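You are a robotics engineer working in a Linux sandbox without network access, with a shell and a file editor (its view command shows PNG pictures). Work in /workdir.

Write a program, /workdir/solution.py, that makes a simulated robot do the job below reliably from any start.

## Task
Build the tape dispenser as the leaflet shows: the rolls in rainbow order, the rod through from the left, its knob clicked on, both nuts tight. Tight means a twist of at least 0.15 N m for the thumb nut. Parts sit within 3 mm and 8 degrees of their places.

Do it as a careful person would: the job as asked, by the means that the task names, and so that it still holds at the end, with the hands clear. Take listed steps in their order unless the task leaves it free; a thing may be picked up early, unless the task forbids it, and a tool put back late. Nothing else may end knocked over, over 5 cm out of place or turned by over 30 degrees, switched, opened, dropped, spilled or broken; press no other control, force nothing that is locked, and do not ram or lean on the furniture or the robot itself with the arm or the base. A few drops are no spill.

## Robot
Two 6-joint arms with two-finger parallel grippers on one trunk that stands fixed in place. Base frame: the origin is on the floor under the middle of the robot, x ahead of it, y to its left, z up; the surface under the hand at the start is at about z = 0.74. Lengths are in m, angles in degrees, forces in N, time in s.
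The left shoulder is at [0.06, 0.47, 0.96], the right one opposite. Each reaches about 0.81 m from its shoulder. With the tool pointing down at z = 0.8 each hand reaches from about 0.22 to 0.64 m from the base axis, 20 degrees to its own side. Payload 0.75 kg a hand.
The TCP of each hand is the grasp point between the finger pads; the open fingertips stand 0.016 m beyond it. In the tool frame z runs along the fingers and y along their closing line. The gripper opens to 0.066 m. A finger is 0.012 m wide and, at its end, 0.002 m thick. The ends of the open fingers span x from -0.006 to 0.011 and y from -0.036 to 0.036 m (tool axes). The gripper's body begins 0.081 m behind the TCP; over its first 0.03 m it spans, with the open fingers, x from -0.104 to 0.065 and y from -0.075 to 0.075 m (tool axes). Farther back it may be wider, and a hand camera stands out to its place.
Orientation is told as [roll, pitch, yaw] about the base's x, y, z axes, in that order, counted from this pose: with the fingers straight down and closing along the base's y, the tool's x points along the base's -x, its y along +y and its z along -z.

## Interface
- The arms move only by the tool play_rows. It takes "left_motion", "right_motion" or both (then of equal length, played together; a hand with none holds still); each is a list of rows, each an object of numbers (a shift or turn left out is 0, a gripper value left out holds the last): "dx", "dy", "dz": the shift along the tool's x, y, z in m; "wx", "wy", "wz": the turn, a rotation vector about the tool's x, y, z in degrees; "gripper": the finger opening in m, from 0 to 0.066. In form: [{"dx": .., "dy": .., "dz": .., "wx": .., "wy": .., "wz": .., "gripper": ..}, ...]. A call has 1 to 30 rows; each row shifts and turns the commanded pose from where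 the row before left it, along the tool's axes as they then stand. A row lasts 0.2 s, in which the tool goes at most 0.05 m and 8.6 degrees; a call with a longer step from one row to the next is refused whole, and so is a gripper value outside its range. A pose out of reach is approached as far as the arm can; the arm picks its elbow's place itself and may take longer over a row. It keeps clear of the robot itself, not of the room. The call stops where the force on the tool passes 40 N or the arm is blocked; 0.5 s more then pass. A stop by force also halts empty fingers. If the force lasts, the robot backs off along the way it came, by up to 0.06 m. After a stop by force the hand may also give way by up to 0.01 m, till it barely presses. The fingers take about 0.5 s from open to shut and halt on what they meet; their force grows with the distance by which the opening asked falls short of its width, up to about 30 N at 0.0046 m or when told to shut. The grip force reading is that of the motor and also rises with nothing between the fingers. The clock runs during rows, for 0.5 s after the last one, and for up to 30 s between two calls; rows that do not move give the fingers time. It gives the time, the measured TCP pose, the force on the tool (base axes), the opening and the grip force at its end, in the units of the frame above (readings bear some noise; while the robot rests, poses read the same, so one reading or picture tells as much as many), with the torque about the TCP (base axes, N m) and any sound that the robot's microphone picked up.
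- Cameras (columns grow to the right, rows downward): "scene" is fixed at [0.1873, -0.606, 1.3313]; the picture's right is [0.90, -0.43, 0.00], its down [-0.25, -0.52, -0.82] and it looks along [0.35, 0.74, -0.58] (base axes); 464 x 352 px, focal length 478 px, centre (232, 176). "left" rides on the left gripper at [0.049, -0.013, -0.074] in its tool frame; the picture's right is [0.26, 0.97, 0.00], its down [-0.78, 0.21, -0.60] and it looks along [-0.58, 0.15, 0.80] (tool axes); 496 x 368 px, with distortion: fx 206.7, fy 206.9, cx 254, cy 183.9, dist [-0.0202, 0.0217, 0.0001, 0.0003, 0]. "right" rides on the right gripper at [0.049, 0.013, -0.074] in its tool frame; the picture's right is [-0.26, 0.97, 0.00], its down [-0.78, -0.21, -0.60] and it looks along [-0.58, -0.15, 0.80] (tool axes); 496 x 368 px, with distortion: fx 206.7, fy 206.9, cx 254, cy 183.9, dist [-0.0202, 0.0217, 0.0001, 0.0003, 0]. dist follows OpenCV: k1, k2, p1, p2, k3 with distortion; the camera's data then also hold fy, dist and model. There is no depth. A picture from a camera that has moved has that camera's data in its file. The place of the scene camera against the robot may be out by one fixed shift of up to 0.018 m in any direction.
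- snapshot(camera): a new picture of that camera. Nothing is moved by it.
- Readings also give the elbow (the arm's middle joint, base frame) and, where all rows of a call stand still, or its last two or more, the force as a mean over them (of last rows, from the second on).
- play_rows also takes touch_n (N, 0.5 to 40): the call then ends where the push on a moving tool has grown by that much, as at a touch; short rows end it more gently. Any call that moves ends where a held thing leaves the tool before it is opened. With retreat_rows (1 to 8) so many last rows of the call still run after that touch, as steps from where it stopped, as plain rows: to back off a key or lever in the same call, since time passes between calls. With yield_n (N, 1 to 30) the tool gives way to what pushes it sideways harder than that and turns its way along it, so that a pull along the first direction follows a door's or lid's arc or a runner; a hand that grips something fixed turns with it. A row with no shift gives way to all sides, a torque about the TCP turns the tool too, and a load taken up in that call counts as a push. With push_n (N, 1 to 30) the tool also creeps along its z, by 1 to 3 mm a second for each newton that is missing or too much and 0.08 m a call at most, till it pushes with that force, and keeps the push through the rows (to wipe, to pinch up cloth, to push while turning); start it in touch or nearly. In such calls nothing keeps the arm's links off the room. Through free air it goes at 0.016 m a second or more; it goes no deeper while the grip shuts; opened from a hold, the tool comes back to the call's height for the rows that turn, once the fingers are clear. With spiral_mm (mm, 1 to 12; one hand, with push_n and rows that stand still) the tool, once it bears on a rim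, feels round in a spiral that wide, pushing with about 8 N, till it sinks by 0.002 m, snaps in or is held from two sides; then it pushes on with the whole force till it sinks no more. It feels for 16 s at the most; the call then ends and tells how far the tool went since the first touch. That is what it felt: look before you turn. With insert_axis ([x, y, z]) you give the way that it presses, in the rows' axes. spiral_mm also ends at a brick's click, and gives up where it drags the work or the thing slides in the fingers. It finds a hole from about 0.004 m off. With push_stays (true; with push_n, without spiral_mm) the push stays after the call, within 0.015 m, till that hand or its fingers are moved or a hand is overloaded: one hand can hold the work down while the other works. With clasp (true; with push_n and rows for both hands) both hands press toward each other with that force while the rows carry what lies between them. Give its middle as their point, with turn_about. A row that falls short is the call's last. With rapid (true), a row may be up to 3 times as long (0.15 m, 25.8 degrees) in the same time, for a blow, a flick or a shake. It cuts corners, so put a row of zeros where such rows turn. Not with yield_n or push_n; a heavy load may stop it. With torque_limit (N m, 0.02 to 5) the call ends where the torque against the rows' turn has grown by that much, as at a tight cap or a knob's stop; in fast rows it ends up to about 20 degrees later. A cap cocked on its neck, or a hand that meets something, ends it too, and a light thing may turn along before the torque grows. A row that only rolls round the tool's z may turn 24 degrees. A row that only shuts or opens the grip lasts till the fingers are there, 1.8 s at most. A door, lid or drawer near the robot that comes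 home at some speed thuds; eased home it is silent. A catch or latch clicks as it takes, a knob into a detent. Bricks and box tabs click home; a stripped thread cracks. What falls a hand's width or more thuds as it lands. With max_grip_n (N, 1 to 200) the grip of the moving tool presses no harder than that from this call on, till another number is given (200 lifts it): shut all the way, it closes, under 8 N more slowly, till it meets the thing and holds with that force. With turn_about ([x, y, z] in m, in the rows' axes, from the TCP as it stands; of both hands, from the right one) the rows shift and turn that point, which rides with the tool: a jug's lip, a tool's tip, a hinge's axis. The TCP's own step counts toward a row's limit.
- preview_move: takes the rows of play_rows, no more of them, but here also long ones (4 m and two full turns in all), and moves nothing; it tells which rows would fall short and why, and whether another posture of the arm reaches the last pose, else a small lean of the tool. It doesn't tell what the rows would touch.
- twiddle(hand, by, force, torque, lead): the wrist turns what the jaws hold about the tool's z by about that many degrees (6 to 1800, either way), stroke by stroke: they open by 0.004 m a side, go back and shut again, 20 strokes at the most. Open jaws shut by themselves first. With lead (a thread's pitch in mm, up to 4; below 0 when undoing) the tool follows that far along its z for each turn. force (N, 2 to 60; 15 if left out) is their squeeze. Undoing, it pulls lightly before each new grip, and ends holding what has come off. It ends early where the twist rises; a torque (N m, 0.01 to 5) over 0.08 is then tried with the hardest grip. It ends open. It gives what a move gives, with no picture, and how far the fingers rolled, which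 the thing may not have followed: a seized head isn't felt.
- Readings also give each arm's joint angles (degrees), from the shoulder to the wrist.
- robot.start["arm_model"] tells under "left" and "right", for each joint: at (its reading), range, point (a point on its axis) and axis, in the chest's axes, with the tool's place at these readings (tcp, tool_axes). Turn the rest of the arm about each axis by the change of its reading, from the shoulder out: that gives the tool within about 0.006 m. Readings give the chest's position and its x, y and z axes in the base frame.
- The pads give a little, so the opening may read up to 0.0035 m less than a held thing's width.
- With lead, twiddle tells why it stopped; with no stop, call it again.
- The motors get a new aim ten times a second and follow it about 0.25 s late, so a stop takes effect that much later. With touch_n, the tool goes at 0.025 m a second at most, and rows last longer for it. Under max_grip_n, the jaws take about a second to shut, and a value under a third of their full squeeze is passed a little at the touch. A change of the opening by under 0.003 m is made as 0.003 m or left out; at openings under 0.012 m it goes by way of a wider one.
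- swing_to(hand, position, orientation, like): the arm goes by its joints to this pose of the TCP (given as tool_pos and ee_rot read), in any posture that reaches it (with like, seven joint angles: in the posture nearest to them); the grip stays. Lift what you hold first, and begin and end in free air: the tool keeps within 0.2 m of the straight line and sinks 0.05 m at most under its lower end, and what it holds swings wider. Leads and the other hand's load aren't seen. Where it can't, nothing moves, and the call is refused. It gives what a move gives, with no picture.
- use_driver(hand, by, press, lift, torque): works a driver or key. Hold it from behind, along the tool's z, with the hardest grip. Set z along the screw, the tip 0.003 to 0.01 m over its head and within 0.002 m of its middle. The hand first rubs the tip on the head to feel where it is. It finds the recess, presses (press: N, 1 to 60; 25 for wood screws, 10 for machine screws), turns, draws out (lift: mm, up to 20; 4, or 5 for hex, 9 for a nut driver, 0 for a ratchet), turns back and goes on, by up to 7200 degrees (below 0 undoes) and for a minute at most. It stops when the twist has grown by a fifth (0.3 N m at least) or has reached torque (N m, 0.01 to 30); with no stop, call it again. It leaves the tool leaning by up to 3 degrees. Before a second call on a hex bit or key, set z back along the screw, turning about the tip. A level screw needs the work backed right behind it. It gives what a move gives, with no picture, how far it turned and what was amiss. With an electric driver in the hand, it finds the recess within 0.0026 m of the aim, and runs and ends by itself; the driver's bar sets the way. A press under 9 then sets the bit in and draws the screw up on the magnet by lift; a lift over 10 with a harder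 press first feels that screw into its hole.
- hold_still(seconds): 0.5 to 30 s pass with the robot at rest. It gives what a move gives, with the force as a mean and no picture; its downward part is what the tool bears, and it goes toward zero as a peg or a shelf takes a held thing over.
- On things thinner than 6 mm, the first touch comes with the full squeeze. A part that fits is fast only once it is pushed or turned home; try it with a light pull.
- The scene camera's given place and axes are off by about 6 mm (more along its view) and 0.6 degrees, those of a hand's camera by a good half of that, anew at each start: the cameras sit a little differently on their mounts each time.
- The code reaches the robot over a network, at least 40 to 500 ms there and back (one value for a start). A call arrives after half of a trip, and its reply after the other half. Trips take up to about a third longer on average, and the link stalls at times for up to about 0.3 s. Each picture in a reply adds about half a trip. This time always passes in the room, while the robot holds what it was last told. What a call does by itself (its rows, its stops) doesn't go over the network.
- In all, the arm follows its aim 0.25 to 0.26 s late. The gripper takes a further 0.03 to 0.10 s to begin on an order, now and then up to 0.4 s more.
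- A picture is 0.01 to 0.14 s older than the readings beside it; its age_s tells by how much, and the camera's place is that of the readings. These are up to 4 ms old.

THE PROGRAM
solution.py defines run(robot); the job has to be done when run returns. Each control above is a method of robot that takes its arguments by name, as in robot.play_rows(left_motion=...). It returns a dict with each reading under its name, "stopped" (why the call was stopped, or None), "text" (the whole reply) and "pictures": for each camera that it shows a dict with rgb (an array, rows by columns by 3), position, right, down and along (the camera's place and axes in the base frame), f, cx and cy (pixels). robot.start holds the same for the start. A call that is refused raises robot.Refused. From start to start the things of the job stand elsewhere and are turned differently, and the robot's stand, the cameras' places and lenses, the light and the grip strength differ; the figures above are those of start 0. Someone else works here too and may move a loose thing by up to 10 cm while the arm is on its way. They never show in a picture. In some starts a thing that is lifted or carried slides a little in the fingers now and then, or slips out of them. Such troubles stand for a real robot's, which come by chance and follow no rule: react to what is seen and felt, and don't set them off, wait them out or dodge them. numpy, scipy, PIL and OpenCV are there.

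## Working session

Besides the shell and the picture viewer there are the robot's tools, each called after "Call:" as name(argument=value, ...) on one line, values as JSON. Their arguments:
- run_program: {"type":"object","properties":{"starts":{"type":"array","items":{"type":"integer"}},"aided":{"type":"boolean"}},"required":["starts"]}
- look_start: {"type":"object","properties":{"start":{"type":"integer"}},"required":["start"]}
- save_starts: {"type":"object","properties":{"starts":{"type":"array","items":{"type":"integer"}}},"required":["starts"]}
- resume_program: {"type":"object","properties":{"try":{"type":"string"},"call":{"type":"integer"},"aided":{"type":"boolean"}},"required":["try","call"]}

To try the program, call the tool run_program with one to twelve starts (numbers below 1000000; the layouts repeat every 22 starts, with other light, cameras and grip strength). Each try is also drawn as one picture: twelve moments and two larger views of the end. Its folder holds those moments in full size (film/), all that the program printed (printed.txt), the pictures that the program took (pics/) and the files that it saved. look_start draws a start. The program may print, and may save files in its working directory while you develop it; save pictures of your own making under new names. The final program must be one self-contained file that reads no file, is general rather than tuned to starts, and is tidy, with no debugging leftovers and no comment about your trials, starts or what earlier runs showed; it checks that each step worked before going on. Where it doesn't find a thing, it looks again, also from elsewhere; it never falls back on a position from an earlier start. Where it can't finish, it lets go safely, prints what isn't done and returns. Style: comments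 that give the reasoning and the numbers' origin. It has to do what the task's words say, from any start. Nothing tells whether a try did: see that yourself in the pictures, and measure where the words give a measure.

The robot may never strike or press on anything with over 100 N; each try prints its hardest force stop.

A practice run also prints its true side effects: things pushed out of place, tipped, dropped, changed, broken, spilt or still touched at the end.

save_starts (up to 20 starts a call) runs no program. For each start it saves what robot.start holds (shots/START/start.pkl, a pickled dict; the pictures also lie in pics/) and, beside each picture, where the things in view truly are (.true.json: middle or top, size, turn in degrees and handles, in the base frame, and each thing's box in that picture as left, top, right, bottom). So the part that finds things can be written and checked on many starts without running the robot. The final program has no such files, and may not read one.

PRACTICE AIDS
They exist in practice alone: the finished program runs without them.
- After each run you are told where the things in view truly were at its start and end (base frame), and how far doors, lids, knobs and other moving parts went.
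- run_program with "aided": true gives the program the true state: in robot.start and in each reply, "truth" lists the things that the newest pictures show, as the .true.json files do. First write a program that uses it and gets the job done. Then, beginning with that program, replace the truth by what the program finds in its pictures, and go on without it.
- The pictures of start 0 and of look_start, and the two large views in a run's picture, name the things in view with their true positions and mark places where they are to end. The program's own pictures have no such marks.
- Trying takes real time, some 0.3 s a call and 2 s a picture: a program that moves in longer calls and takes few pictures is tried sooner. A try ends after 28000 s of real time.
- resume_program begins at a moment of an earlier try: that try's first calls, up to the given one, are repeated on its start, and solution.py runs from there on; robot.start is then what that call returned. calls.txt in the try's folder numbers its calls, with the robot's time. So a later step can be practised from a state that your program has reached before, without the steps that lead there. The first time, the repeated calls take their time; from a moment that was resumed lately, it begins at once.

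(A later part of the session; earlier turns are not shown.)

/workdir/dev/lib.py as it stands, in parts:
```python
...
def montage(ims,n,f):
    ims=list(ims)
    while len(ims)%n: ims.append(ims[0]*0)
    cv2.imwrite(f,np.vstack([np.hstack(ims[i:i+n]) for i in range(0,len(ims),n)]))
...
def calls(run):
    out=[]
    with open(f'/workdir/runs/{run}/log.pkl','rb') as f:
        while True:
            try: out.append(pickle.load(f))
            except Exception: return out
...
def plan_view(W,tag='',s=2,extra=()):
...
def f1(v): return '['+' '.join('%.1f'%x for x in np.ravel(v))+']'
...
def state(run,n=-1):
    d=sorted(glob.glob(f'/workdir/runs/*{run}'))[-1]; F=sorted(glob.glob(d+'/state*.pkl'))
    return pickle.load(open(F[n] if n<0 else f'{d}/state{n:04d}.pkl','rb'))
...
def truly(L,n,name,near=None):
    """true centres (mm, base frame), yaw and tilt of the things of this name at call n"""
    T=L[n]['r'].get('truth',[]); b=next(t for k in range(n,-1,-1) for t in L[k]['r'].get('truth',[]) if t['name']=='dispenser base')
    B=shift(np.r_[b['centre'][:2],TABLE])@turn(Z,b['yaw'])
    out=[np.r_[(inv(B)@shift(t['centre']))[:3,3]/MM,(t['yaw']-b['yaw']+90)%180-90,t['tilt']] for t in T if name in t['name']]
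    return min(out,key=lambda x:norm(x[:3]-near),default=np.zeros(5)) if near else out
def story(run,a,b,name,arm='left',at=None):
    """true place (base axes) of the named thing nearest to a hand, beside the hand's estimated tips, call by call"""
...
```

```bash
cd /workdir && R=019 W=150 ./p 28 190 202 | grep -v STATE; R=019 W=150 ./p 28 543 600 | grep -v STATE;  R=019 W=150 ./p 28 647 870 | grep -v 'STATE\| see '
```

```text
#190 see lr base 0.88/322 d0.2,0.0 | blue ro 0.90/107 d0.8,0.4 | violet 0.94/96 d0.1,0.4 | green r 0.91/89 d0.6,0.3
#190 rests blue roll [0.6 -0.2 0.4 -0.0 -0.4 0.1]
#190 fetch yellow roll left 12.1 lean 52 to roll rack [0.0 0.0 28.8]
#192 see l yellow 0.89/64 d0.2,0.1
#200 grip yellow roll [16.3 2.3 3.2 -1.5 3.5 0.5] width 0.0 of 6
Looking again: the jaws did not close on the yellow roll as they should
#543 see lr base 0.76/259 d0.4,0.2 > d0.4,0.2 | end pla 0.91/75 d0.2,0.4 | red rol 0.84/51 d0.7,0.9
#543 rests end plate [0.1 0.1 -0.2 -0.1 -0.1 0.3]
#543 fetch rod left 1.9 lean 28 to base [-4.0 24.0 33.0]
#545 see l rest 0.70/56 d0.7,1.1 | rod 0.98/55 d1.4,1.2
#553 grip rod [-2.5 2.2 1.8 0.7 -0.1 0.1] width 20.6 of 22
#559 see lr base 0.78/120 d0.5,0.1 > d0.5,0.1 | rod 0.64/132 d1.1,0.2 > d24.4,17.1
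#562 LOW base 0.42/120 [0.0 0.1 0.0 0.0 0.0 0.9]
#562 see lr base 0.42/120 d0.1,0.9 > d9.3,2.9 | rod 0.63/140 d0.6,0.5 > d12.4,2.3
Looking again: the rod does not go home
#593 LOW rod 0.49/101 [0.3 0.3 -1.2 -0.5 0.9 0.6]
#593 see lr base 0.84/1377 d0.5,0.1 | plate r 0.96/931 d0.1,0.1 | roll ra 0.95/732 d0.3,0.1 | rest 0.87/889 d1.1,1.7 | end pla 0.93/245 d0.2,0.3 | end
#600 see lr rod 0.93/82 d0.4,0.2
#600 rests rod [-0.3 0.3 -0.0 -0.0 -0.2 -0.1]
#647 fetch rod left 0.9 lean 19 to base [-4.0 24.0 33.0]
#656 grip rod [-0.6 -0.3 0.4 0.4 -0.8 -0.1] width 20.7 of 22
#667 feed 0 aim [0.0 0.0 0.0] start [1.1 0.5 0.4]
#670 gone [15.1 1.0 0.7] [-12.4 7.3 5.1]
#676 feed 0 aim [0.0 0.0 0.0] start [-0.2 -0.3 0.0]
#679 gone [14.9 0.4 2.6] [-11.4 7.4 3.4]
#682 feed 0 aim [0.0 0.0 0.0] start [1.2 -0.4 -0.4]
#685 gone [15.0 0.1 1.5] [-13.0 8.7 4.1]
#692 feed 0 aim [0.0 0.0 0.0] start [0.8 -0.0 1.2]
#695 gone [12.8 -0.6 4.5] [-9.5 8.4 5.2]
#701 feed 0 aim [0.0 0.0 0.0] start [0.8 0.1 0.0]
#704 gone [14.8 -1.0 2.3] [-11.8 11.7 4.8]
#711 feed 0 aim [0.0 0.0 0.0] start [1.6 -0.2 1.7]
#714 gone [12.0 -1.5 2.2] [-12.0 13.3 2.7]
#721 feed 0 aim [0.0 0.0 0.0] start [0.4 -0.4 1.0]
#724 gone [14.1 -1.7 2.9] [-12.6 15.1 2.5]
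#730 rests rod [-0.5 -0.1 -0.1 0.0 -0.6 0.4]
#730 fetch knob left 10.5 lean 18 to None [420.0 -30.0 751.0]
#741 grip knob [1.5 1.1 1.3 0.8 0.0 0.1] width 21.1 of 22
#756 rests knob [-0.6 -1.2 -0.2 -0.0 -0.6 -3.1]
#756 fetch knob right 0.9 lean 14 to base [95.0 24.0 33.0]
#767 grip knob [-1.2 0.7 -0.9 -0.3 0.1 -0.3] width 20.8 of 22
#780 grip rod [-0.4 -0.1 0.4 -0.1 -0.2 -0.2] width 20.6 of 22
#787 feed 0 aim [0.0 0.0 0.0] start [1.1 1.7 -0.6]
#788 gone [-4.3 2.4 -4.3] [-8.3 -12.7 4.6]
#793 feed 1 aim [0.0 0.0 -0.0] start [0.3 0.9 -0.2]
#794 gone [-4.0 2.8 -4.0] [-8.4 -15.2 5.2]
#799 feed 2 aim [0.0 -0.1 -0.3] start [1.4 1.2 -0.9]
#800 gone [-3.8 2.7 -3.9] [-9.6 -15.1 5.9]
#806 feed 3 aim [0.0 -0.4 0.1] start [0.3 1.2 -0.3]
#807 gone [-3.9 2.8 -4.1] [-8.2 -14.9 4.4]
#808 squeeze 3 [107.9 3.7 -6.1] [9.0 -2.2 0.5] [-0.3 0.3 -0.0] [-10.8 -12.3 -1.8] [-0.2 -0.2 0.5]
#809 squeeze 5 [107.9 3.9 -5.7] [11.5 -0.4 -0.6] [-0.5 0.9 0.2] [-6.7 4.8 0.3] [-0.5 1.0 0.7]
#810 squeeze 7 [107.5 4.0 -5.8] [14.9 -1.4 -1.2] [-1.4 1.5 0.2] [-13.8 -6.8 0.3] [-1.0 1.4 0.8]
#811 squeeze 9 [107.1 3.5 -5.1] [9.7 0.9 -1.1] [-2.0 1.1 0.5] [-14.9 -2.3 1.5] [-1.1 1.5 0.7]
#812 squeeze 11 [106.6 3.6 -4.0] [17.3 -1.0 -3.6] [-2.1 0.4 0.3] [-12.0 9.8 0.9] [-0.8 1.2 -0.6]
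#813 squeeze 13 [105.1 3.8 -3.1] [23.6 -0.8 -2.3] [-3.1 0.2 0.9] [-16.7 1.2 1.3] [-0.3 1.0 -0.9]
#821 rests rod [-0.1 -0.0 -0.1 0.0 -0.9 0.1]
Looking again: the knob does not go home
#826 LOW knob 0.56/50 [1.8 0.2 -0.6 -0.1 -0.5 0.2]
#833 grip rod [-0.3 -0.0 0.2 -0.2 -0.5 0.3] width 20.6 of 22
#839 feed 0 aim [0.0 0.0 0.0] start [-1.5 0.0 0.5]
#840 gone [-4.6 -0.3 -2.4] [-6.7 -14.5 5.0]
#842 feed 1 aim [0.0 0.0 -0.0] start [0.7 -0.1 -0.3]
#843 gone [-3.6 -0.0 -2.9] [-8.2 -15.0 6.4]
#847 feed 2 aim [-0.0 0.2 0.0] start [0.1 0.7 0.3]
#848 gone [-3.3 2.0 -2.0] [-6.7 -15.5 4.6]
 #851 REACH the arm would meet the robot's body; short 
#854 feed 3 aim [-0.0 0.8 0.1] start [-7.0 -5.4 3.3]
#855 gone [-12.8 -7.2 2.6] [-5.5 -18.1 3.8]
#856 squeeze 3 [99.0 -4.0 4.2] [23.1 0.8 1.4] [-5.2 -1.8 2.2] [-5.5 2.8 -0.4] [-4.7 0.5 0.2]
 #857 play_rows {'heard': 'snap'}
#857 squeeze 5 [97.2 -6.1 5.7] [24.9 -1.7 5.3] [-7.5 -3.0 2.6] [-9.0 6.8 1.8] [-5.2 1.8 0.1]
#863 LOW base 0.49/166 [-1.2 -1.1 -0.0 -0.0 0.0 -0.9]
#863 LOW knob 0.54/35 [-0.2 -0.2 0.0 0.0 -0.0 0.3]
#863 LOW knob 0.54/0 [-0.2 -0.2 0.0 0.0 -0.0 0.3]
#863 rests knob [-0.0 0.0 -0.0 0.0 -0.0 -0.0]
#867 LOW green roll 0.00/0 [-0.5 -0.1 0.1 0.0 -0.3 -0.1]
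#867 LOW yellow roll 0.00/0 [-0.1 -0.1 -0.0 -0.0 -0.0 -0.2]
#867 rests rod [0.1 0.1 -0.0 0.0 -0.2 -1.2]
```

```bash
cd /workdir && ./v 019_start28 0 559 562 782 | cat; ls runs/019_start28/looks | grep -E '07[78]|08[0-5]' | tr '\n' ' '
```

```text
1077.png 1078.png 1085.png look0082.pkl look0773.pkl look0775.pkl look0783.pkl look0802.pkl look0821.pkl look0826.pkl look0829.pkl look0836.pkl look0850.pkl look1078.pkl low0826.pkl Traceback (most recent call last):
  File "/workdir/./v", line 8, in <module>
    W,P,T=get_look('start'+run if '_' not in run else run,n)
          ~~~~~~~~^^^^^^^^^^^^^^^^^^^^^^^^^^^^^^^^^^^^^^^^^^
  File "/workdir/dev/lib.py", line 97, in get_look
    d=sorted(glob.glob(f'/workdir/runs/*{run}'))[-1]; W,P,T=pickle.load(open(sorted(glob.glob(f'{d}/looks/*{int(n):04d}.pkl'))[0],'rb'))
                                                                             ~~~~~~~~~~~~~~~~~~~~~~~~~~~~~~~~~~~~~~~~~~~~~~~~~^^^
IndexError: list index out of range
```

View /workdir/tmp/a.png

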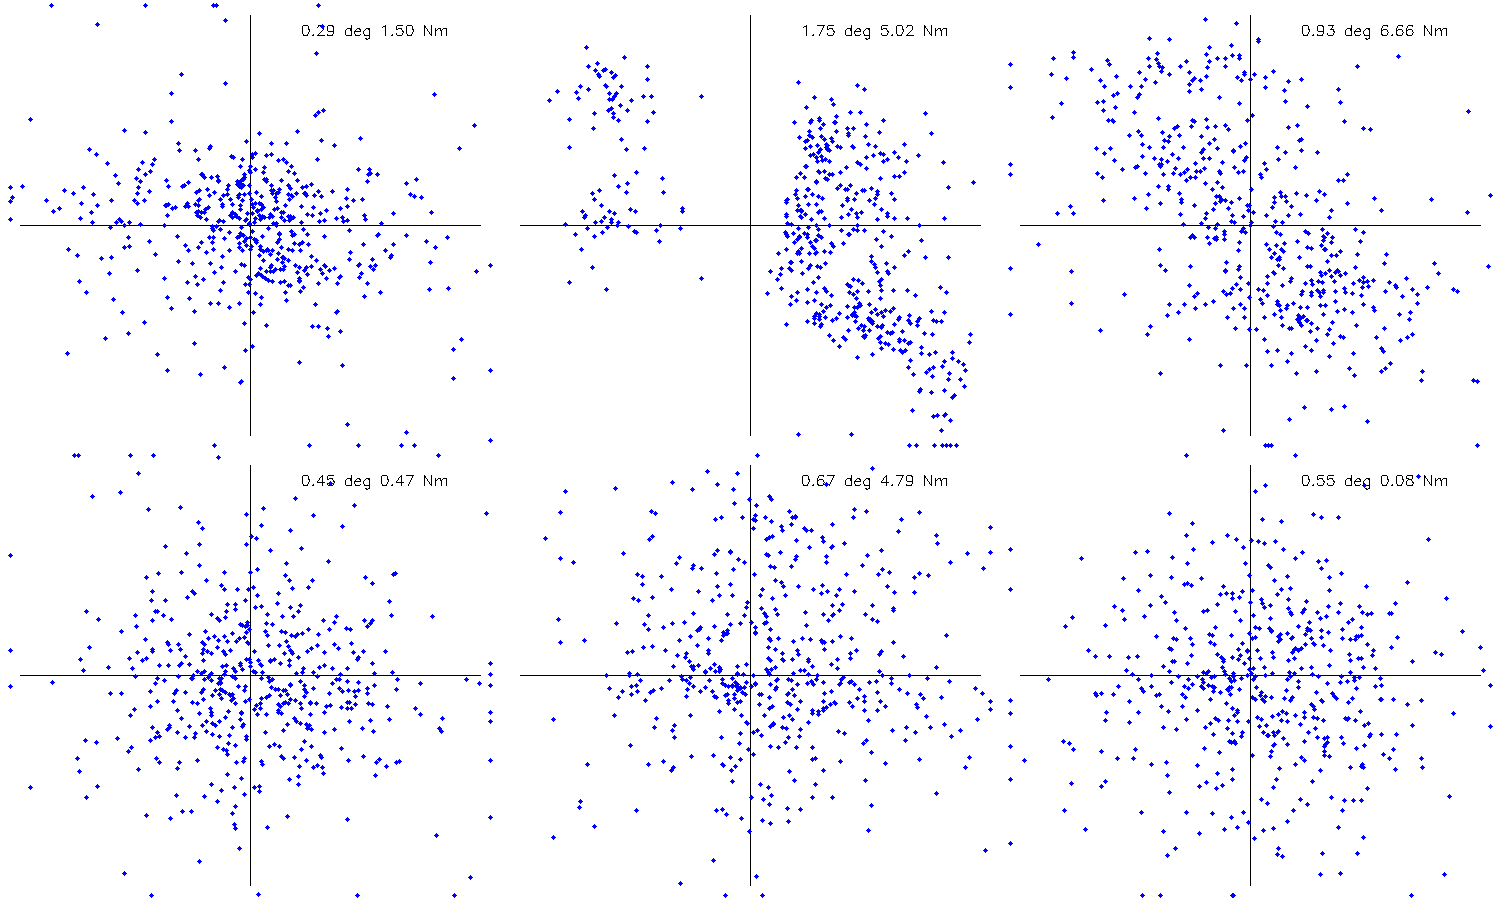

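```bash
cd /workdir && ./v 019_start28 0 559 562 783 836 && python - <<'E'
import sys; sys.path.insert(0,'dev')
from lib import *
story('019_start28',546,566,'dispenser rod','left',559)
story('019_start28',780,796,'knob','right',783)
L=calls('019_start28')
for n in (773,780,783,788,794): print(n,[f1(x) for x in truly(L,n,'dispenser rod')])
E
```

```text
546 [-289.5 264.9 22.0 -69.0 90.0] tips [-377.2 224.2 43.1] z [ 0.19  0.43] w 30.4 [0.6 0.1 5.0] base [281.0 -41.0] -113.0
547 [-289.5 264.9 22.0 -69.0 90.0] tips [-376.6 221.8 42.3] z [ 0.19  0.41] w 30.4 [-12.9 4.2 0.7] base [281.0 -41.0] -113.0
548 [-289.5 264.9 22.0 -69.0 90.0] tips [-379.0 231.5 24.0] z [ 0.19  0.43] w 30.4 [-21.5 6.1 6.0] base [281.0 -41.0] -113.0
549 [-289.5 264.9 22.0 -69.0 90.0] tips [-379.1 229.0 23.2] z [ 0.19  0.41] w 30.4 [-14.9 4.5 1.5] base [281.0 -41.0] -113.0
550 [-289.5 264.9 22.0 -69.0 90.0] tips [-379.0 228.0 23.4] z [ 0.19  0.40] w 30.4 [-11.1 3.7 1.2] base [281.0 -41.0] -113.0
551 [-289.5 264.9 22.0 -69.0 90.0] tips [-379.1 228.8 24.6] z [ 0.19  0.41] w 30.4 [-18.1 5.1 2.4] base [281.0 -41.0] -113.0
552 [-289.5 264.9 22.0 -69.0 90.0] tips [-379.3 230.0 25.5] z [ 0.19  0.41] w 30.4 [-1.2 0.2 2.0] base [281.0 -41.0] -113.0
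553 [-289.9 265.9 22.0 -74.0 90.0] tips [-379.5 230.3 25.4] z [ 0.19  0.41] w 20.6 [1.8 -0.8 2.9] base [281.0 -41.0] -113.0
554 [-286.1 262.0 94.0 -76.0 91.0] tips [-375.5 226.1 97.5] z [ 0.19  0.41] w 20.6 [0.0 0.0 -8.9] base [281.0 -41.0] -113.0
555 [-202.8 24.7 33.0 -90.0 89.0] tips [-297.2 23.5 34.9] z [ 0.35  0.00] w 20.6 [4.5 -1.2 5.4] base [281.0 -41.0] -113.0
560 [-195.2 23.8 28.0 69.0 97.0] tips [-287.6 12.4 41.4] z [ 0.04  0.19] w 20.6 [10.4 -3.0 -6.5] base [280.0 -50.0] -116.0
563 [-194.8 20.7 64.0 69.0 97.0] tips [-286.8 9.0 78.6] z [ 0.05  0.19] w 20.6 [-3.0 0.7 -11.0] base [280.0 -50.0] -116.0
564 [-433.0 -280.2 250.0 -9.0 106.0] tips [-463.1 -202.8 277.6] z [-0.06  0.07] w 20.6 [13.1 -2.0 3.8] base [280.0 -50.0] -116.0
782 [0.0 0.0 0.0 0.0 0.0] tips [112.4 25.0 26.9] z [-0.26 -0.17] w 20.8 [-6.3 -10.5 3.3] base [280.0 -51.0] -116.0
784 [0.0 0.0 0.0 0.0 0.0] tips [108.1 25.5 30.1] z [-0.28 -0.20] w 20.8 [-0.9 0.6 1.6] base [280.0 -51.0] -116.0
785 [0.0 0.0 0.0 0.0 0.0] tips [110.6 25.3 29.3] z [-0.27 -0.20] w 20.8 [-3.0 -2.2 0.3] base [280.0 -51.0] -116.0
786 [0.0 0.0 0.0 0.0 0.0] tips [110.8 25.4 29.3] z [-0.27 -0.20] w 20.8 [-3.3 -3.6 -0.3] base [280.0 -51.0] -116.0
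787 [0.0 0.0 0.0 0.0 0.0] tips [110.6 25.2 29.3] z [-0.27 -0.20] w 20.8 [2.5 1.0 2.7] base [280.0 -51.0] -116.0
788 [0.0 0.0 0.0 0.0 0.0] tips [105.2 25.8 25.8] z [-0.25 -0.20] w 20.8 [-8.3 -12.7 4.6] base [280.0 -51.0] -116.0
789 [0.0 0.0 0.0 0.0 0.0] tips [110.8 25.3 27.8] z [-0.26 -0.16] w 20.8 [-8.1 -8.8 3.1] base [280.0 -51.0] -116.0
790 [0.0 0.0 0.0 0.0 0.0] tips [109.1 25.1 30.2] z [-0.27 -0.20] w 20.8 [-5.2 -3.9 2.8] base [280.0 -51.0] -116.0
791 [0.0 0.0 0.0 0.0 0.0] tips [111.1 25.1 29.1] z [-0.26 -0.19] w 20.8 [-2.2 -3.6 0.2] base [280.0 -51.0] -116.0
792 [0.0 0.0 0.0 0.0 0.0] tips [110.0 24.3 29.6] z [-0.27 -0.19] w 20.8 [-3.6 -2.9 2.4] base [280.0 -51.0] -116.0
793 [0.0 0.0 0.0 0.0 0.0] tips [109.7 24.4 29.7] z [-0.27 -0.19] w 20.8 [-7.0 -7.2 2.5] base [280.0 -51.0] -116.0
794 [0.0 0.0 0.0 0.0 0.0] tips [105.4 26.3 26.2] z [-0.25 -0.19] w 20.8 [-8.4 -15.2 5.2] base [280.0 -51.0] -116.0
795 [0.0 0.0 0.0 0.0 0.0] tips [112.0 25.1 27.2] z [-0.25 -0.16] w 20.8 [-7.8 -9.5 4.2] base [280.0 -51.0] -116.0
773 ['[-6.0 23.8 32.0 -90.0 90.0]']
780 ['[-6.0 23.8 32.0 -90.0 90.0]']
783 ['[-3.4 22.8 33.0 -90.0 90.0]']
788 ['[-4.7 23.3 32.0 89.0 90.0]']
794 ['[-4.7 23.3 32.0 89.0 91.0]']
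```

View /workdir/tmp/a.png

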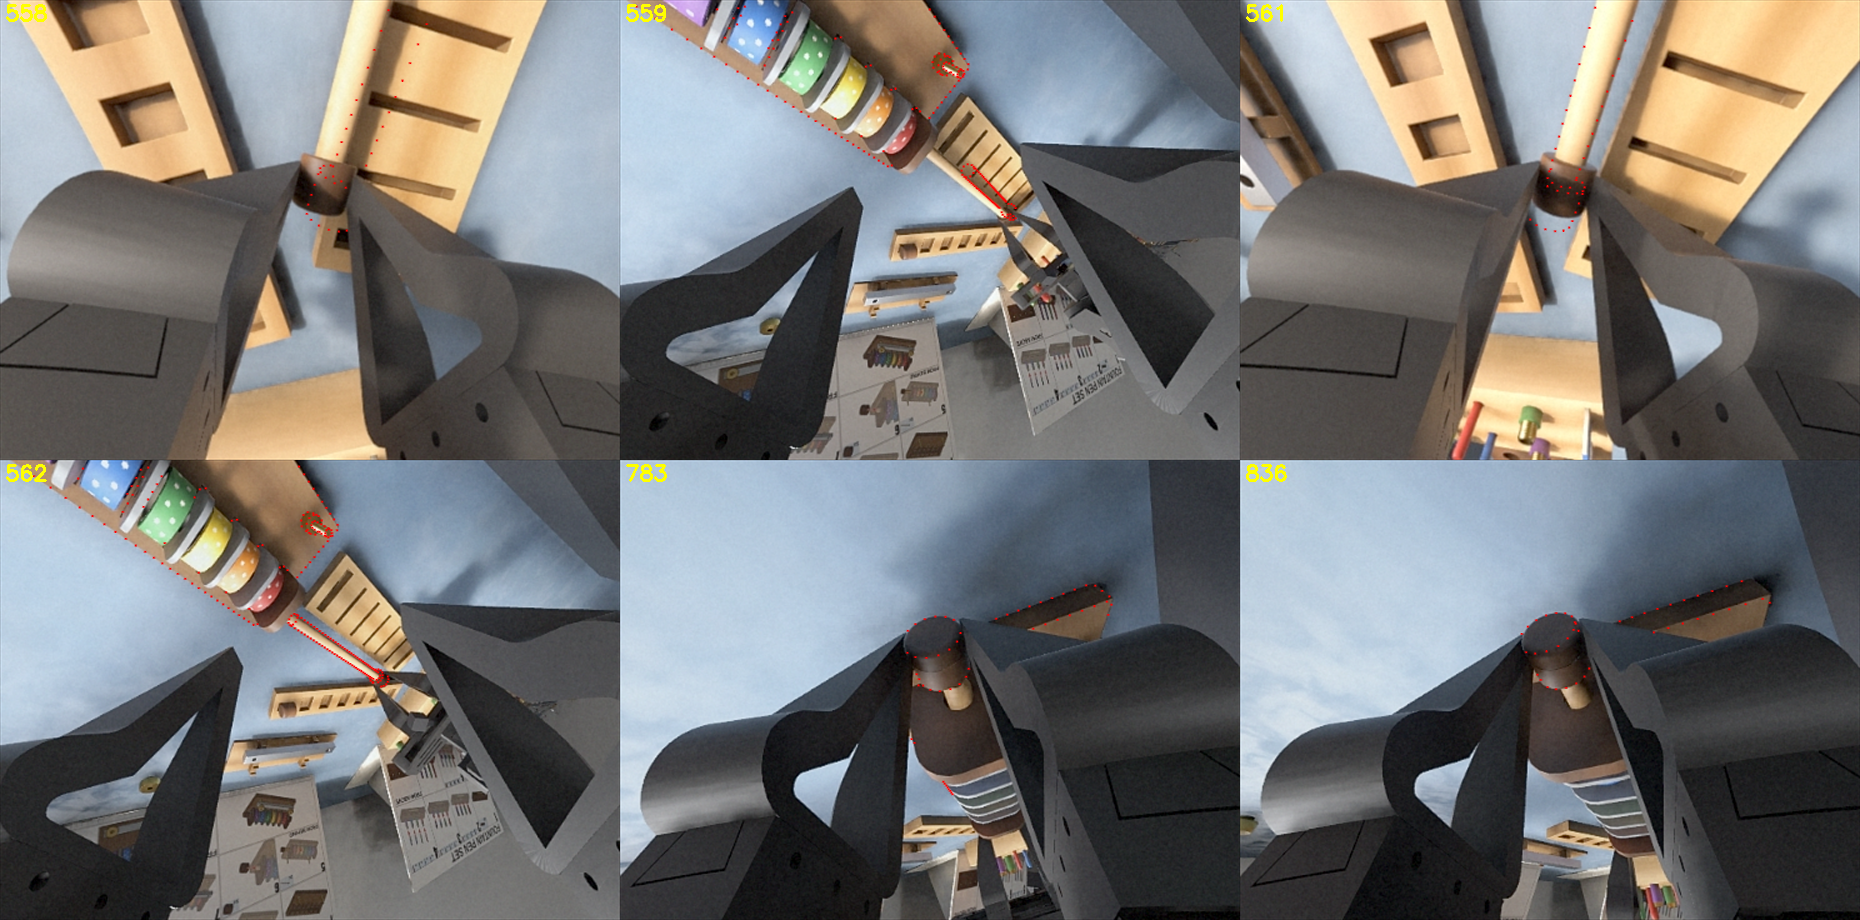

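```bash
cd /workdir && export R=019 W=150; for s in 37 40; do echo == $s; ./p $s 0 2000 | grep -v STATE | grep -B5 --no-group-separator 'Looking' | grep -v 'twist\|stroke' | head -42; done
```

```text
== 37
#91 feed 1 aim [-0.0 0.0 0.0] start [-0.5 1.1 0.8]
#94 see lr base 0.91/441 d0.3,0.0 | orange 0.89/83 d0.4,1.0
#94 gone [0.2 3.1 -6.2] [-6.3 16.0 8.7]
#99 LOW orange roll 0.40/116 [0.3 0.7 -0.3 -0.0 0.2 0.3]
#99 LOW orange roll 0.40/0 [0.3 0.7 -0.3 -0.0 0.2 0.3]
Looking again: the orange roll is not seen where it was expected
#215 see lr base 0.84/415 d0.4,0.2 | green r 0.93/105 d0.4,1.0
#215 rests green roll [0.2 -0.3 0.1 0.0 -0.4 0.9]
#215 fetch violet roll left 7.6 lean 19 to base [-65.0 24.0 31.0]
#219 see l roll ra 0.99/142 d0.6,0.2 | violet 1.00/26 d0.4,0.8
#222 grip violet roll [0.2 0.2 -0.5 -0.3 -0.1 -0.1] width 14.8 of 18
Looking again: the violet roll cannot be put in place as it is held
#277 see lr roll ra 0.96/240 d0.3,0.1 | violet 0.89/74 d0.8,1.8
#277 rests violet roll [0.7 0.2 0.2 -0.0 0.7 -1.6]
#323 fetch violet roll left 7.8 lean 15 to base [-65.0 24.0 31.0]
#325 see l roll ra 0.97/135 d0.6,0.0 | violet 0.92/25 d0.6,1.8
#329 grip violet roll [-0.9 0.3 -1.0 -0.0 -0.4 -0.2] width 14.4 of 18
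Looking again: the violet roll cannot be put in place as it is held
#373 see lr roll ra 0.96/257 d0.5,0.0 | violet 0.97/76 d0.7,0.2
#373 rests violet roll [0.5 0.3 0.2 0.0 0.2 0.0]
#419 fetch violet roll left 8.0 lean 16 to base [-65.0 24.0 31.0]
#421 see l roll ra 0.98/114 d0.5,0.0 | violet 1.00/26 d0.2,0.9
#429 grip violet roll [-0.5 0.7 0.2 0.2 -0.4 0.2] width 14.8 of 18
Looking again: the violet roll cannot be put in place as it is held
#1272 see r base 0.64/56 d1.5,0.1 > d1.5,0.1 | nut 0.89/38 d2.7,1.3
#1272 nut [0.2 0.3 -0.0]
#1272 fetch nut right 0.3 lean 14 to base [70.0 -42.0 47.5]
#1275 see r nut 0.88/26 d0.5,0.1
#1278 grip nut [0.3 0.2 0.3 0.0 0.0 0.1] width 0.0 of 24
Looking again: the jaws did not close on the nut as they should
== 40
#503 see lr base 0.85/359 d0.6,0.1 | rod 0.81/43 d0.3,0.9 | yellow 1.00/5 d0.2,0.2 | green r 1.00/5 d0.2,0.4
#503 rests rod [-0.2 -0.1 -0.1 -0.0 -0.8 0.5]
#503 fetch knob right 8.5 lean 46 to base [95.0 24.0 33.0]
#506 see r roll ra 1.00/136 d1.7,0.6 | knob 0.79/29 d0.2,0.8 > d3.7,11.6
#513 grip knob [-6.4 -4.8 3.4 1.7 -0.2 0.0] width 15.4 of 22
Looking again: the jaws did not close on the knob as they should
#562 fetch red roll left 1004.2 lean 0 to base [-65.0 24.0 31.0]
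Looking again: no hand can take the red roll
#752 see l base 0.47/81 d0.9,0.3 > d3.6,1.3 | nut 0.39/31 d0.4,1.1 > d4.8,4.1
 #753 REACH joint 6 at its end (1 is at the shoulder);
#816 LOW nut 0.30/37 [0.6 1.5 -0.4 -0.5 -0.2 0.0]
#816 see l base 0.60/53 d4.1,0.4 > d4.3,0.3 | nut 0.30/37 d1.7,0.5 > d7.6,8.4
#816 nut [3.4 0.3 9.7]
Looking again: a nut is not tight yet
#900 see l base 0.64/36 d1.8,0.1 > d1.8,0.1 | nut 0.69/39 d1.1,1.1 > d6.6,7.3
#909 see l base 0.69/49 d1.3,0.7 > d1.3,0.7 | nut 0.63/38 d1.0,0.7 > d1.0,0.7
#909 nut [4.0 0.9 13.0]
Looking again: a nut is not tight yet
#957 LOW nut 0.46/41 [-0.3 0.2 0.1 -0.9 -0.1 -0.0]
#957 see l base 0.72/126 d0.3,0.1 > d0.3,0.1 | nut 0.46/41 d0.4,0.9 > d14.1,11.9
#959 see l base 0.76/67 d0.3,0.1 > d0.3,0.1 | nut 0.77/35 d0.7,0.7 > d2.9,11.6
#965 grip nut [-0.6 0.2 -0.1 0.6 0.0 -0.2] width 23.7 of 24
 #966 play_rows {'stopped': 'stopped in row 6 (left hand): the held thing left the tool; the commanded pose is now the measured one'}
Looking again: the nut has left the fingers
```

```bash
cd /workdir && python - <<'E'
import sys; sys.path.insert(0,'dev')
from lib import *
L=calls('019_start37')
for f in sorted(glob.glob('runs/019_start37/state*.pkl'))[:9]:
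    n=int(f[-8:-4]); j=state('019_start37',n); print(n,[(t.name[:3],t.parent and t.parent.name[:4],round(t.local[0,3]/MM)) for t in j.world.all('roll')])
story('019_start37',86,99,'roll','left',94)
story('019_start37',1274,1281,'nut','right',1275)
story('019_start40',504,515,'knob','right',506)
j=state('019_start40',562); print([(t.name[:3],t.parent and t.parent.name[:4],t.fast,f1(t.local[:3,3]/MM)) for t in j.world.all('roll')])
E
./v 019_start37 45 99 1275 019_start40:506
```

```text
46 [('gre', 'roll', 68), ('yel', 'roll', -68), ('vio', 'roll', 34), ('red', 'roll', 0), ('blu', 'roll', -34), ('ora', None, 428)]
99 [('gre', 'roll', 68), ('yel', 'roll', -68), ('vio', 'roll', 34), ('red', 'roll', 0), ('blu', 'roll', -34), ('ora', 'base', 13)]
146 [('gre', 'roll', 68), ('yel', 'roll', -68), ('vio', 'roll', 34), ('red', 'roll', 0), ('blu', 'roll', -34), ('ora', None, 291)]
176 [('gre', 'roll', 68), ('yel', 'roll', -68), ('vio', 'roll', 34), ('red', 'roll', 0), ('blu', 'roll', -34), ('ora', 'base', -40)]
215 [('gre', 'base', 13), ('yel', 'roll', -68), ('vio', 'roll', 34), ('red', 'roll', 0), ('blu', 'roll', -34), ('ora', 'base', -40)]
223 [('gre', 'base', 13), ('yel', 'roll', -68), ('vio', 'left', 0), ('red', 'roll', 0), ('blu', 'roll', -34), ('ora', 'base', -40)]
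323 [('gre', 'base', 13), ('yel', 'roll', -68), ('vio', 'roll', 102), ('red', 'roll', 0), ('blu', 'roll', -34), ('ora', 'base', -40)]
330 [('gre', 'base', 13), ('yel', 'roll', -68), ('vio', 'left', -2), ('red', 'roll', 0), ('blu', 'roll', -34), ('ora', 'base', -40)]
419 [('gre', 'base', 13), ('yel', 'roll', -68), ('vio', 'roll', 103), ('red', 'roll', 0), ('blu', 'roll', -34), ('ora', 'base', -40)]
88 [13.6 26.8 40.0 1.0 47.0] tips [12.2 19.7 36.9] z [ 0.79 -0.01] w 6.4 [-4.0 12.4 7.5] base [264.0 -189.0] -100.0
89 [13.6 26.8 41.0 1.0 46.0] tips [11.4 19.5 39.1] z [ 0.79 -0.02] w 6.4 [-0.5 -1.1 1.9] base [264.0 -189.0] -100.0
90 [12.6 26.6 41.0 1.0 45.0] tips [11.0 19.4 38.7] z [ 0.79 -0.02] w 6.4 [0.8 -4.5 1.2] base [264.0 -189.0] -100.0
91 [12.7 25.6 40.0 1.0 45.0] tips [10.3 18.5 38.4] z [ 0.79 -0.03] w 6.4 [-2.4 2.9 1.5] base [264.0 -189.0] -100.0
92 [13.4 27.7 33.0 1.0 45.0] tips [11.5 20.8 31.4] z [ 0.79 -0.02] w 6.4 [-6.3 16.0 8.7] base [264.0 -189.0] -100.0
95 [13.7 25.8 32.0 -4.0 55.0] tips [11.0 20.5 29.0] z [ 0.79 -0.03] w 12.4 [-10.4 21.2 8.2] base [264.0 -189.0] -100.0
96 [30.4 23.6 23.0 3.0 90.0] tips [12.8 20.4 82.7] z [ 0.79 -0.03] w 12.4 [5.2 -11.4 -8.8] base [264.0 -189.0] -100.0
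97 [30.4 23.6 23.0 3.0 90.0] tips [12.8 20.9 84.7] z [ 0.79 -0.02] w 66.0 [12.6 -24.5 -9.7] base [264.0 -189.0] -100.0
1276 [0.0 0.0 0.0 0.0 0.0] tips [79.1 303.2 22.5] z [ 0.23  0.11] w 32.8 [1.3 1.0 4.0] base [265.0 -204.0] -97.0
1277 [0.0 0.0 0.0 0.0 0.0] tips [77.7 303.7 9.8] z [ 0.22  0.11] w 32.8 [-12.0 -4.5 4.8] base [265.0 -204.0] -97.0
1278 [0.0 0.0 0.0 0.0 0.0] tips [76.8 305.2 9.7] z [ 0.22  0.12] w 0.0 [-1.5 -0.7 3.2] base [265.0 -204.0] -97.0
1279 [0.0 0.0 0.0 0.0 0.0] tips [76.7 305.1 9.6] z [ 0.22  0.12] w 32.8 [-7.8 -3.3 3.2] base [265.0 -204.0] -97.0
1280 [0.0 0.0 0.0 0.0 0.0] tips [75.4 302.0 79.4] z [ 0.22  0.12] w 32.8 [-0.1 -1.3 -8.6] base [265.0 -204.0] -97.0
504 [0.0 0.0 0.0 0.0 0.0] tips [68.4 112.1 175.1] z [-0.59  0.00] w 65.9 [-17.2 -16.5 -0.3] base [280.0 54.0] -75.0
505 [0.0 0.0 0.0 0.0 0.0] tips [93.9 210.9 80.2] z [-0.69  0.18] w 65.9 [4.6 4.4 4.7] base [280.0 54.0] -75.0
507 [0.0 0.0 0.0 0.0 0.0] tips [94.6 213.1 45.4] z [-0.80  0.27] w 31.0 [5.0 4.9 4.2] base [280.0 54.0] -75.0
508 [0.0 0.0 0.0 0.0 0.0] tips [94.7 216.2 32.2] z [-0.80  0.27] w 31.0 [-21.9 -14.6 14.1] base [280.0 54.0] -75.0
509 [0.0 0.0 0.0 0.0 0.0] tips [94.8 216.9 31.1] z [-0.79  0.30] w 31.0 [18.9 11.7 0.4] base [280.0 54.0] -75.0
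510 [0.0 0.0 0.0 0.0 0.0] tips [94.7 216.6 30.6] z [-0.79  0.30] w 31.0 [21.5 13.8 -0.3] base [280.0 54.0] -75.0
511 [0.0 0.0 0.0 0.0 0.0] tips [94.0 214.6 31.1] z [-0.80  0.27] w 31.0 [-21.5 -12.7 13.0] base [280.0 54.0] -75.0
512 [0.0 0.0 0.0 0.0 0.0] tips [95.0 217.7 31.8] z [-0.79  0.29] w 31.0 [17.2 8.9 3.4] base [280.0 54.0] -75.0
513 [0.0 0.0 0.0 0.0 0.0] tips [94.0 217.7 33.2] z [-0.80  0.29] w 15.4 [16.9 9.8 1.1] base [280.0 54.0] -75.0
514 [0.0 0.0 0.0 0.0 0.0] tips [93.3 218.2 36.5] z [-0.80  0.29] w 31.0 [-1.3 -1.0 2.0] base [280.0 54.0] -75.0
[('red', 'base', True, '[64.5 24.3 31.1]'), ('yel', 'base', True, '[-12.7 24.0 31.2]'), ('blu', 'base', True, '[38.8 24.2 30.9]'), ('vio', 'base', True, '[-64.6 23.8 31.3]'), ('gre', 'base', True, '[13.4 24.1 31.5]'), ('ora', 'base', True, '[-38.6 24.0 31.7]')]
```

View /workdir/tmp/a.png

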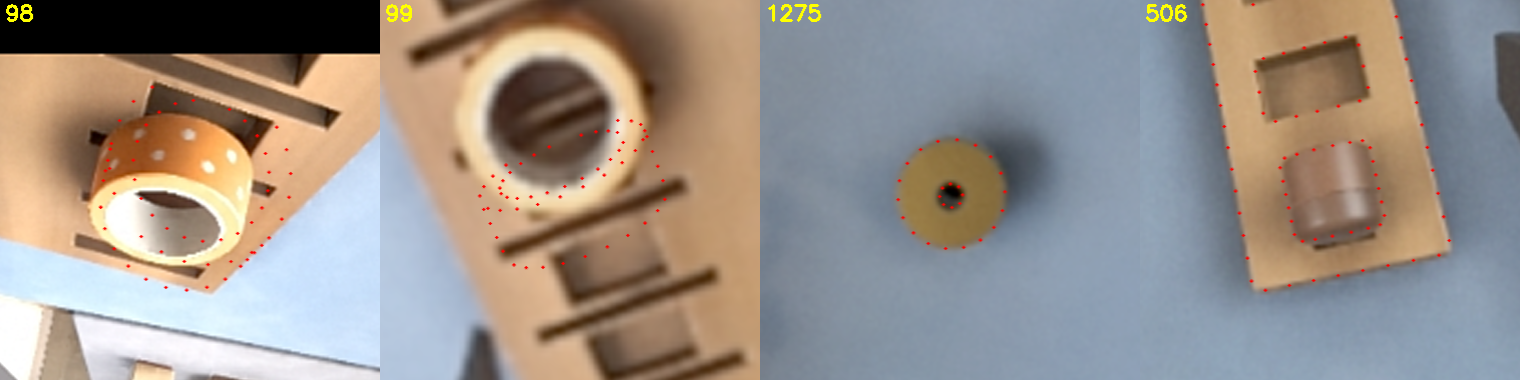

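```bash
cd /workdir && export R=019 W=130; ./p 38 0 2000 | grep 'fetch\|Looking\|stopped' ; ./p 38 222 262 | grep -v 'see\|STATE'; ./p 28 914 960 | grep -v 'STATE' | head -24
```

```text
#60 fetch green roll left 2.7 lean 35 to base [13.0 24.0 31.0]
#82 fetch violet roll left 5.9 lean 20 to base [-65.0 24.0 31.0]
#105 fetch violet roll right 0.2 lean 0 to base [65.0 24.0 31.0]
#129 fetch red roll left 0.9 lean 20 to base [-65.0 24.0 31.0]
#155 fetch blue roll left 6.8 lean 36 to base [39.0 24.0 31.0]
#180 fetch yellow roll right 2.9 lean 50 to base [-13.0 24.0 31.0]
#209 fetch orange roll left 10.0 lean 50 to roll rack [34.0 0.0 28.8]
Looking again: the orange roll does not go home
Looking again: the orange roll does not go home
#501 fetch orange roll left 3.3 lean 20 to base [-39.0 24.0 31.0]
#528 fetch divider left 14.1 lean 20 to base [-52.0 24.0 33.0]
#559 fetch divider right 7.2 lean 3 to base [26.0 24.0 33.0]
Looking again: the jaws did not close on the divider as they should
#618 fetch divider left 16.4 lean 40 to base [0.0 24.0 33.0]
Looking again: the divider does not go home
#725 fetch divider right 12.5 lean 20 to base [-26.0 24.0 33.0]
#754 fetch divider right 6.3 lean 0 to base [52.0 24.0 33.0]
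#788 fetch divider left 4.6 lean 30 to base [-26.0 24.0 33.0]
#822 fetch divider right 1.7 lean 0 to base [26.0 24.0 33.0]
#850 fetch end plate left 0.7 lean 20 to base [-80.5 24.0 33.0]
#880 fetch end plate right 0.3 lean 0 to base [80.5 24.0 33.0]
#909 fetch rod left 4.3 lean 36 to base [-4.0 24.0 33.0]
Looking again: the rod does not go home
#225 LOW orange roll 0.55/95 [0.0 -0.2 1.2 -1.4 -2.2 1.9]
#234 feed 0 aim [0.0 0.0 0.0] start [-0.8 -1.7 1.6]
#237 gone [-2.7 -5.5 1.0] [-17.5 8.2 14.4]
#241 feed 1 aim [-0.0 0.0 0.0] start [0.3 -0.3 0.7]
#244 gone [-0.8 -4.2 0.1] [-16.5 7.1 14.0]
#247 feed 2 aim [-0.1 -0.4 0.0] start [0.0 -0.8 0.2]
#250 gone [-1.1 -4.0 -0.3] [-16.8 7.5 12.9]
#255 feed 3 aim [-0.3 0.3 0.0] start [0.1 0.5 -0.2]
#258 gone [-1.3 -3.2 -0.9] [-13.2 5.9 12.0]
#914 LOW knob 0.43/115 [-0.1 -0.8 0.4 0.0 -0.2 -0.2]
#914 LOW knob 0.43/0 [-0.1 -0.8 0.4 0.0 -0.2 -0.2]
#914 fetch bar left 3.2 lean 40 to base [0.0 -42.0 34.0]
#916 see l rest 0.96/125 d0.1,0.0 | bar 0.98/92 d0.2,1.1
#927 grip bar [-2.8 -0.0 1.2 0.8 0.0 -0.1] width 17.3 of 18
#933 see lr base 0.87/120 d0.8,0.1 | bar 0.95/166 d1.4,0.9
#936 see lr base 0.84/112 d0.1,0.0 | bar 0.98/167 d0.3,0.4
#940 feed 0 aim [0.0 0.0 0.0] start [1.4 -1.2 1.8]
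#943 see lr base 0.82/94 d0.2,0.0 | bar 0.98/165 d0.4,1.2
#943 gone [3.8 -2.7 -3.0] [0.5 0.2 6.1]
#948 feed 1 aim [0.0 -0.0 0.0] start [0.9 -2.2 1.3]
#951 see lr base 0.86/98 d0.2,0.1 | bar 0.95/158 d0.2,1.9
#951 gone [3.4 -4.9 -2.9] [-0.4 1.6 6.9]
#956 feed 2 aim [0.1 0.0 -0.0] start [0.2 -1.5 -0.3]
#959 see lr base 0.79/92 d0.2,0.1 > d0.2,0.1 | bar 0.97/161 d0.1,1.3
#959 gone [2.4 -2.9 -2.7] [1.2 0.1 6.8]
```

```bash
cd /workdir && export R=019 W=130; ./p 38 559 575 | grep -v 'STATE'; ./p 38 618 670 | grep -v 'STATE' | head -22; ./p 38 909 1100 | grep 'gone\|grip' | head -30; python - <<'E'
import sys; sys.path.insert(0,'dev')
from lib import *
ims=[plan_view(state('019_start%d'%s,n).world,str(s),2) for s,n in((38,528),(32,int(sorted(glob.glob('runs/019_start32/state*'))[1][-8:-4])),(30,int(sorted(glob.glob('runs/019_start30/state*'))[3][-8:-4])))]
montage(ims,3,'tmp/b.png')
E
./v 019_start38 0 237; python -c "
import cv2,numpy as np
a=cv2.imread('tmp/a.png');b=cv2.imread('tmp/b.png');cv2.imwrite('tmp/a.png',np.vstack([b,np.pad(a,((0,0),(0,b.shape[1]-a.shape[1]),(0,0)))]))"
```

```text
#559 LOW divider 0.51/74 [0.5 -0.0 -0.1 0.0 1.6 0.2]
#559 see lr base 0.83/433 d0.3,0.1 | divider 0.51/74 d0.5,1.6 > d1.4,3.1 | red rol 0.94/48 d0.3,0.3 | orange 0.91/74 d0.3,0.2
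#559 rests divider [-1.3 -0.3 -0.3 0.0 -3.0 0.3]
#559 fetch divider right 7.2 lean 3 to base [26.0 24.0 33.0]
#563 see r base 0.86/145 d0.4,0.0 | divider 0.67/43 d1.7,5.2 > d1.7,5.2
#570 grip divider [0.0 -1.7 4.2 1.5 0.5 0.2] width 0.0 of 4
Looking again: the jaws did not close on the divider as they should
#618 fetch divider left 16.4 lean 40 to base [0.0 24.0 33.0]
#620 see l plate r 1.00/46 d0.7,0.0 | divider 0.96/28 d0.5,0.9
#624 grip divider [-0.9 -0.3 -0.5 -0.1 0.6 0.1] width 49.0 of 50
#630 see lr base 0.82/376 d0.3,0.0 | divider 0.87/125 d1.2,0.5
#638 see lr base 0.87/317 d0.3,0.0 | divider 0.86/98 d0.2,0.4
#642 feed 0 aim [0.0 0.0 0.0] start [0.5 1.9 3.8]
 #643 REACH joint 2 at its end (1 is at the shoulder); s
#643 gone [0.5 2.5 -2.1] [-15.6 21.3 4.6]
Looking again: the divider does not go home
#651 see lr base 0.87/374 d1.0,0.0 | divider 0.83/126 d0.1,0.6
#658 see lr base 0.85/286 d0.1,0.0 | divider 0.84/107 d0.3,0.8
#658 feed 0 aim [0.0 0.0 0.0] start [-0.3 -0.4 -0.6]
#659 gone [0.7 1.5 -6.2] [-2.7 5.3 5.3]
#660 plate [-0.7 1.6 10.4 0.5 -0.4 0.3]
#662 see lr base 0.87/292 d0.2,0.0 | divider 0.88/94 d0.2,0.5
#662 plate [-0.7 1.4 10.5 0.2 -0.1 0.2]
#665 see lr base 0.83/302 d0.2,0.1 | divider 0.84/112 d0.2,0.4
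#668 feed 0 aim [0.0 0.0 0.0] start [-0.3 -0.9 -1.3]
#669 gone [-0.1 -0.3 -7.5] [-7.6 11.8 6.3]
#670 plate [-2.0 -1.3 3.9 -0.1 -0.0 0.1]
#917 grip rod [0.1 0.4 -0.4 0.3 0.5 -0.3] width 20.4 of 22
#934 gone [3.7 0.2 -2.7] [-10.6 10.4 5.5]
#942 gone [11.7 -2.7 1.3] [-13.7 10.4 4.2]
#952 gone [11.4 -1.9 1.4] [-14.7 11.2 3.4]
#961 gone [10.8 -1.0 2.7] [-12.6 12.7 5.3]
#971 gone [7.6 -1.2 4.0] [-14.5 17.6 4.4]
#977 gone [9.2 -0.2 2.8] [-14.1 17.3 3.9]
#985 gone [10.0 -0.9 2.5] [-13.9 17.9 3.3]
#993 gone [10.1 -1.3 2.4] [-13.5 19.6 3.5]
#1000 gone [5.9 1.1 -1.2] [-14.8 24.5 5.0]
#1008 gone [6.0 1.3 -1.4] [-15.0 24.7 4.3]
#1016 gone [5.8 1.1 0.6] [-14.8 25.6 4.8]
#1026 gone [5.9 0.3 -0.8] [-15.8 27.4 3.7]
#1031 gone [6.0 1.0 -0.3] [-15.5 28.7 3.7]
#1039 gone [5.8 1.0 -3.2] [-15.2 26.1 3.2]
#1049 gone [5.9 0.9 -1.3] [-16.6 27.8 3.2]
#1057 gone [6.2 0.5 -0.9] [-17.4 29.1 3.9]
#1064 gone [6.1 -1.0 -1.7] [-18.1 30.6 3.4]
#1074 gone [7.6 -0.3 -3.8] [-17.7 31.6 4.2]
#1082 gone [5.9 -1.6 -3.2] [-17.2 30.3 4.8]
#1090 gone [5.5 1.6 1.1] [-16.0 31.6 4.2]
```

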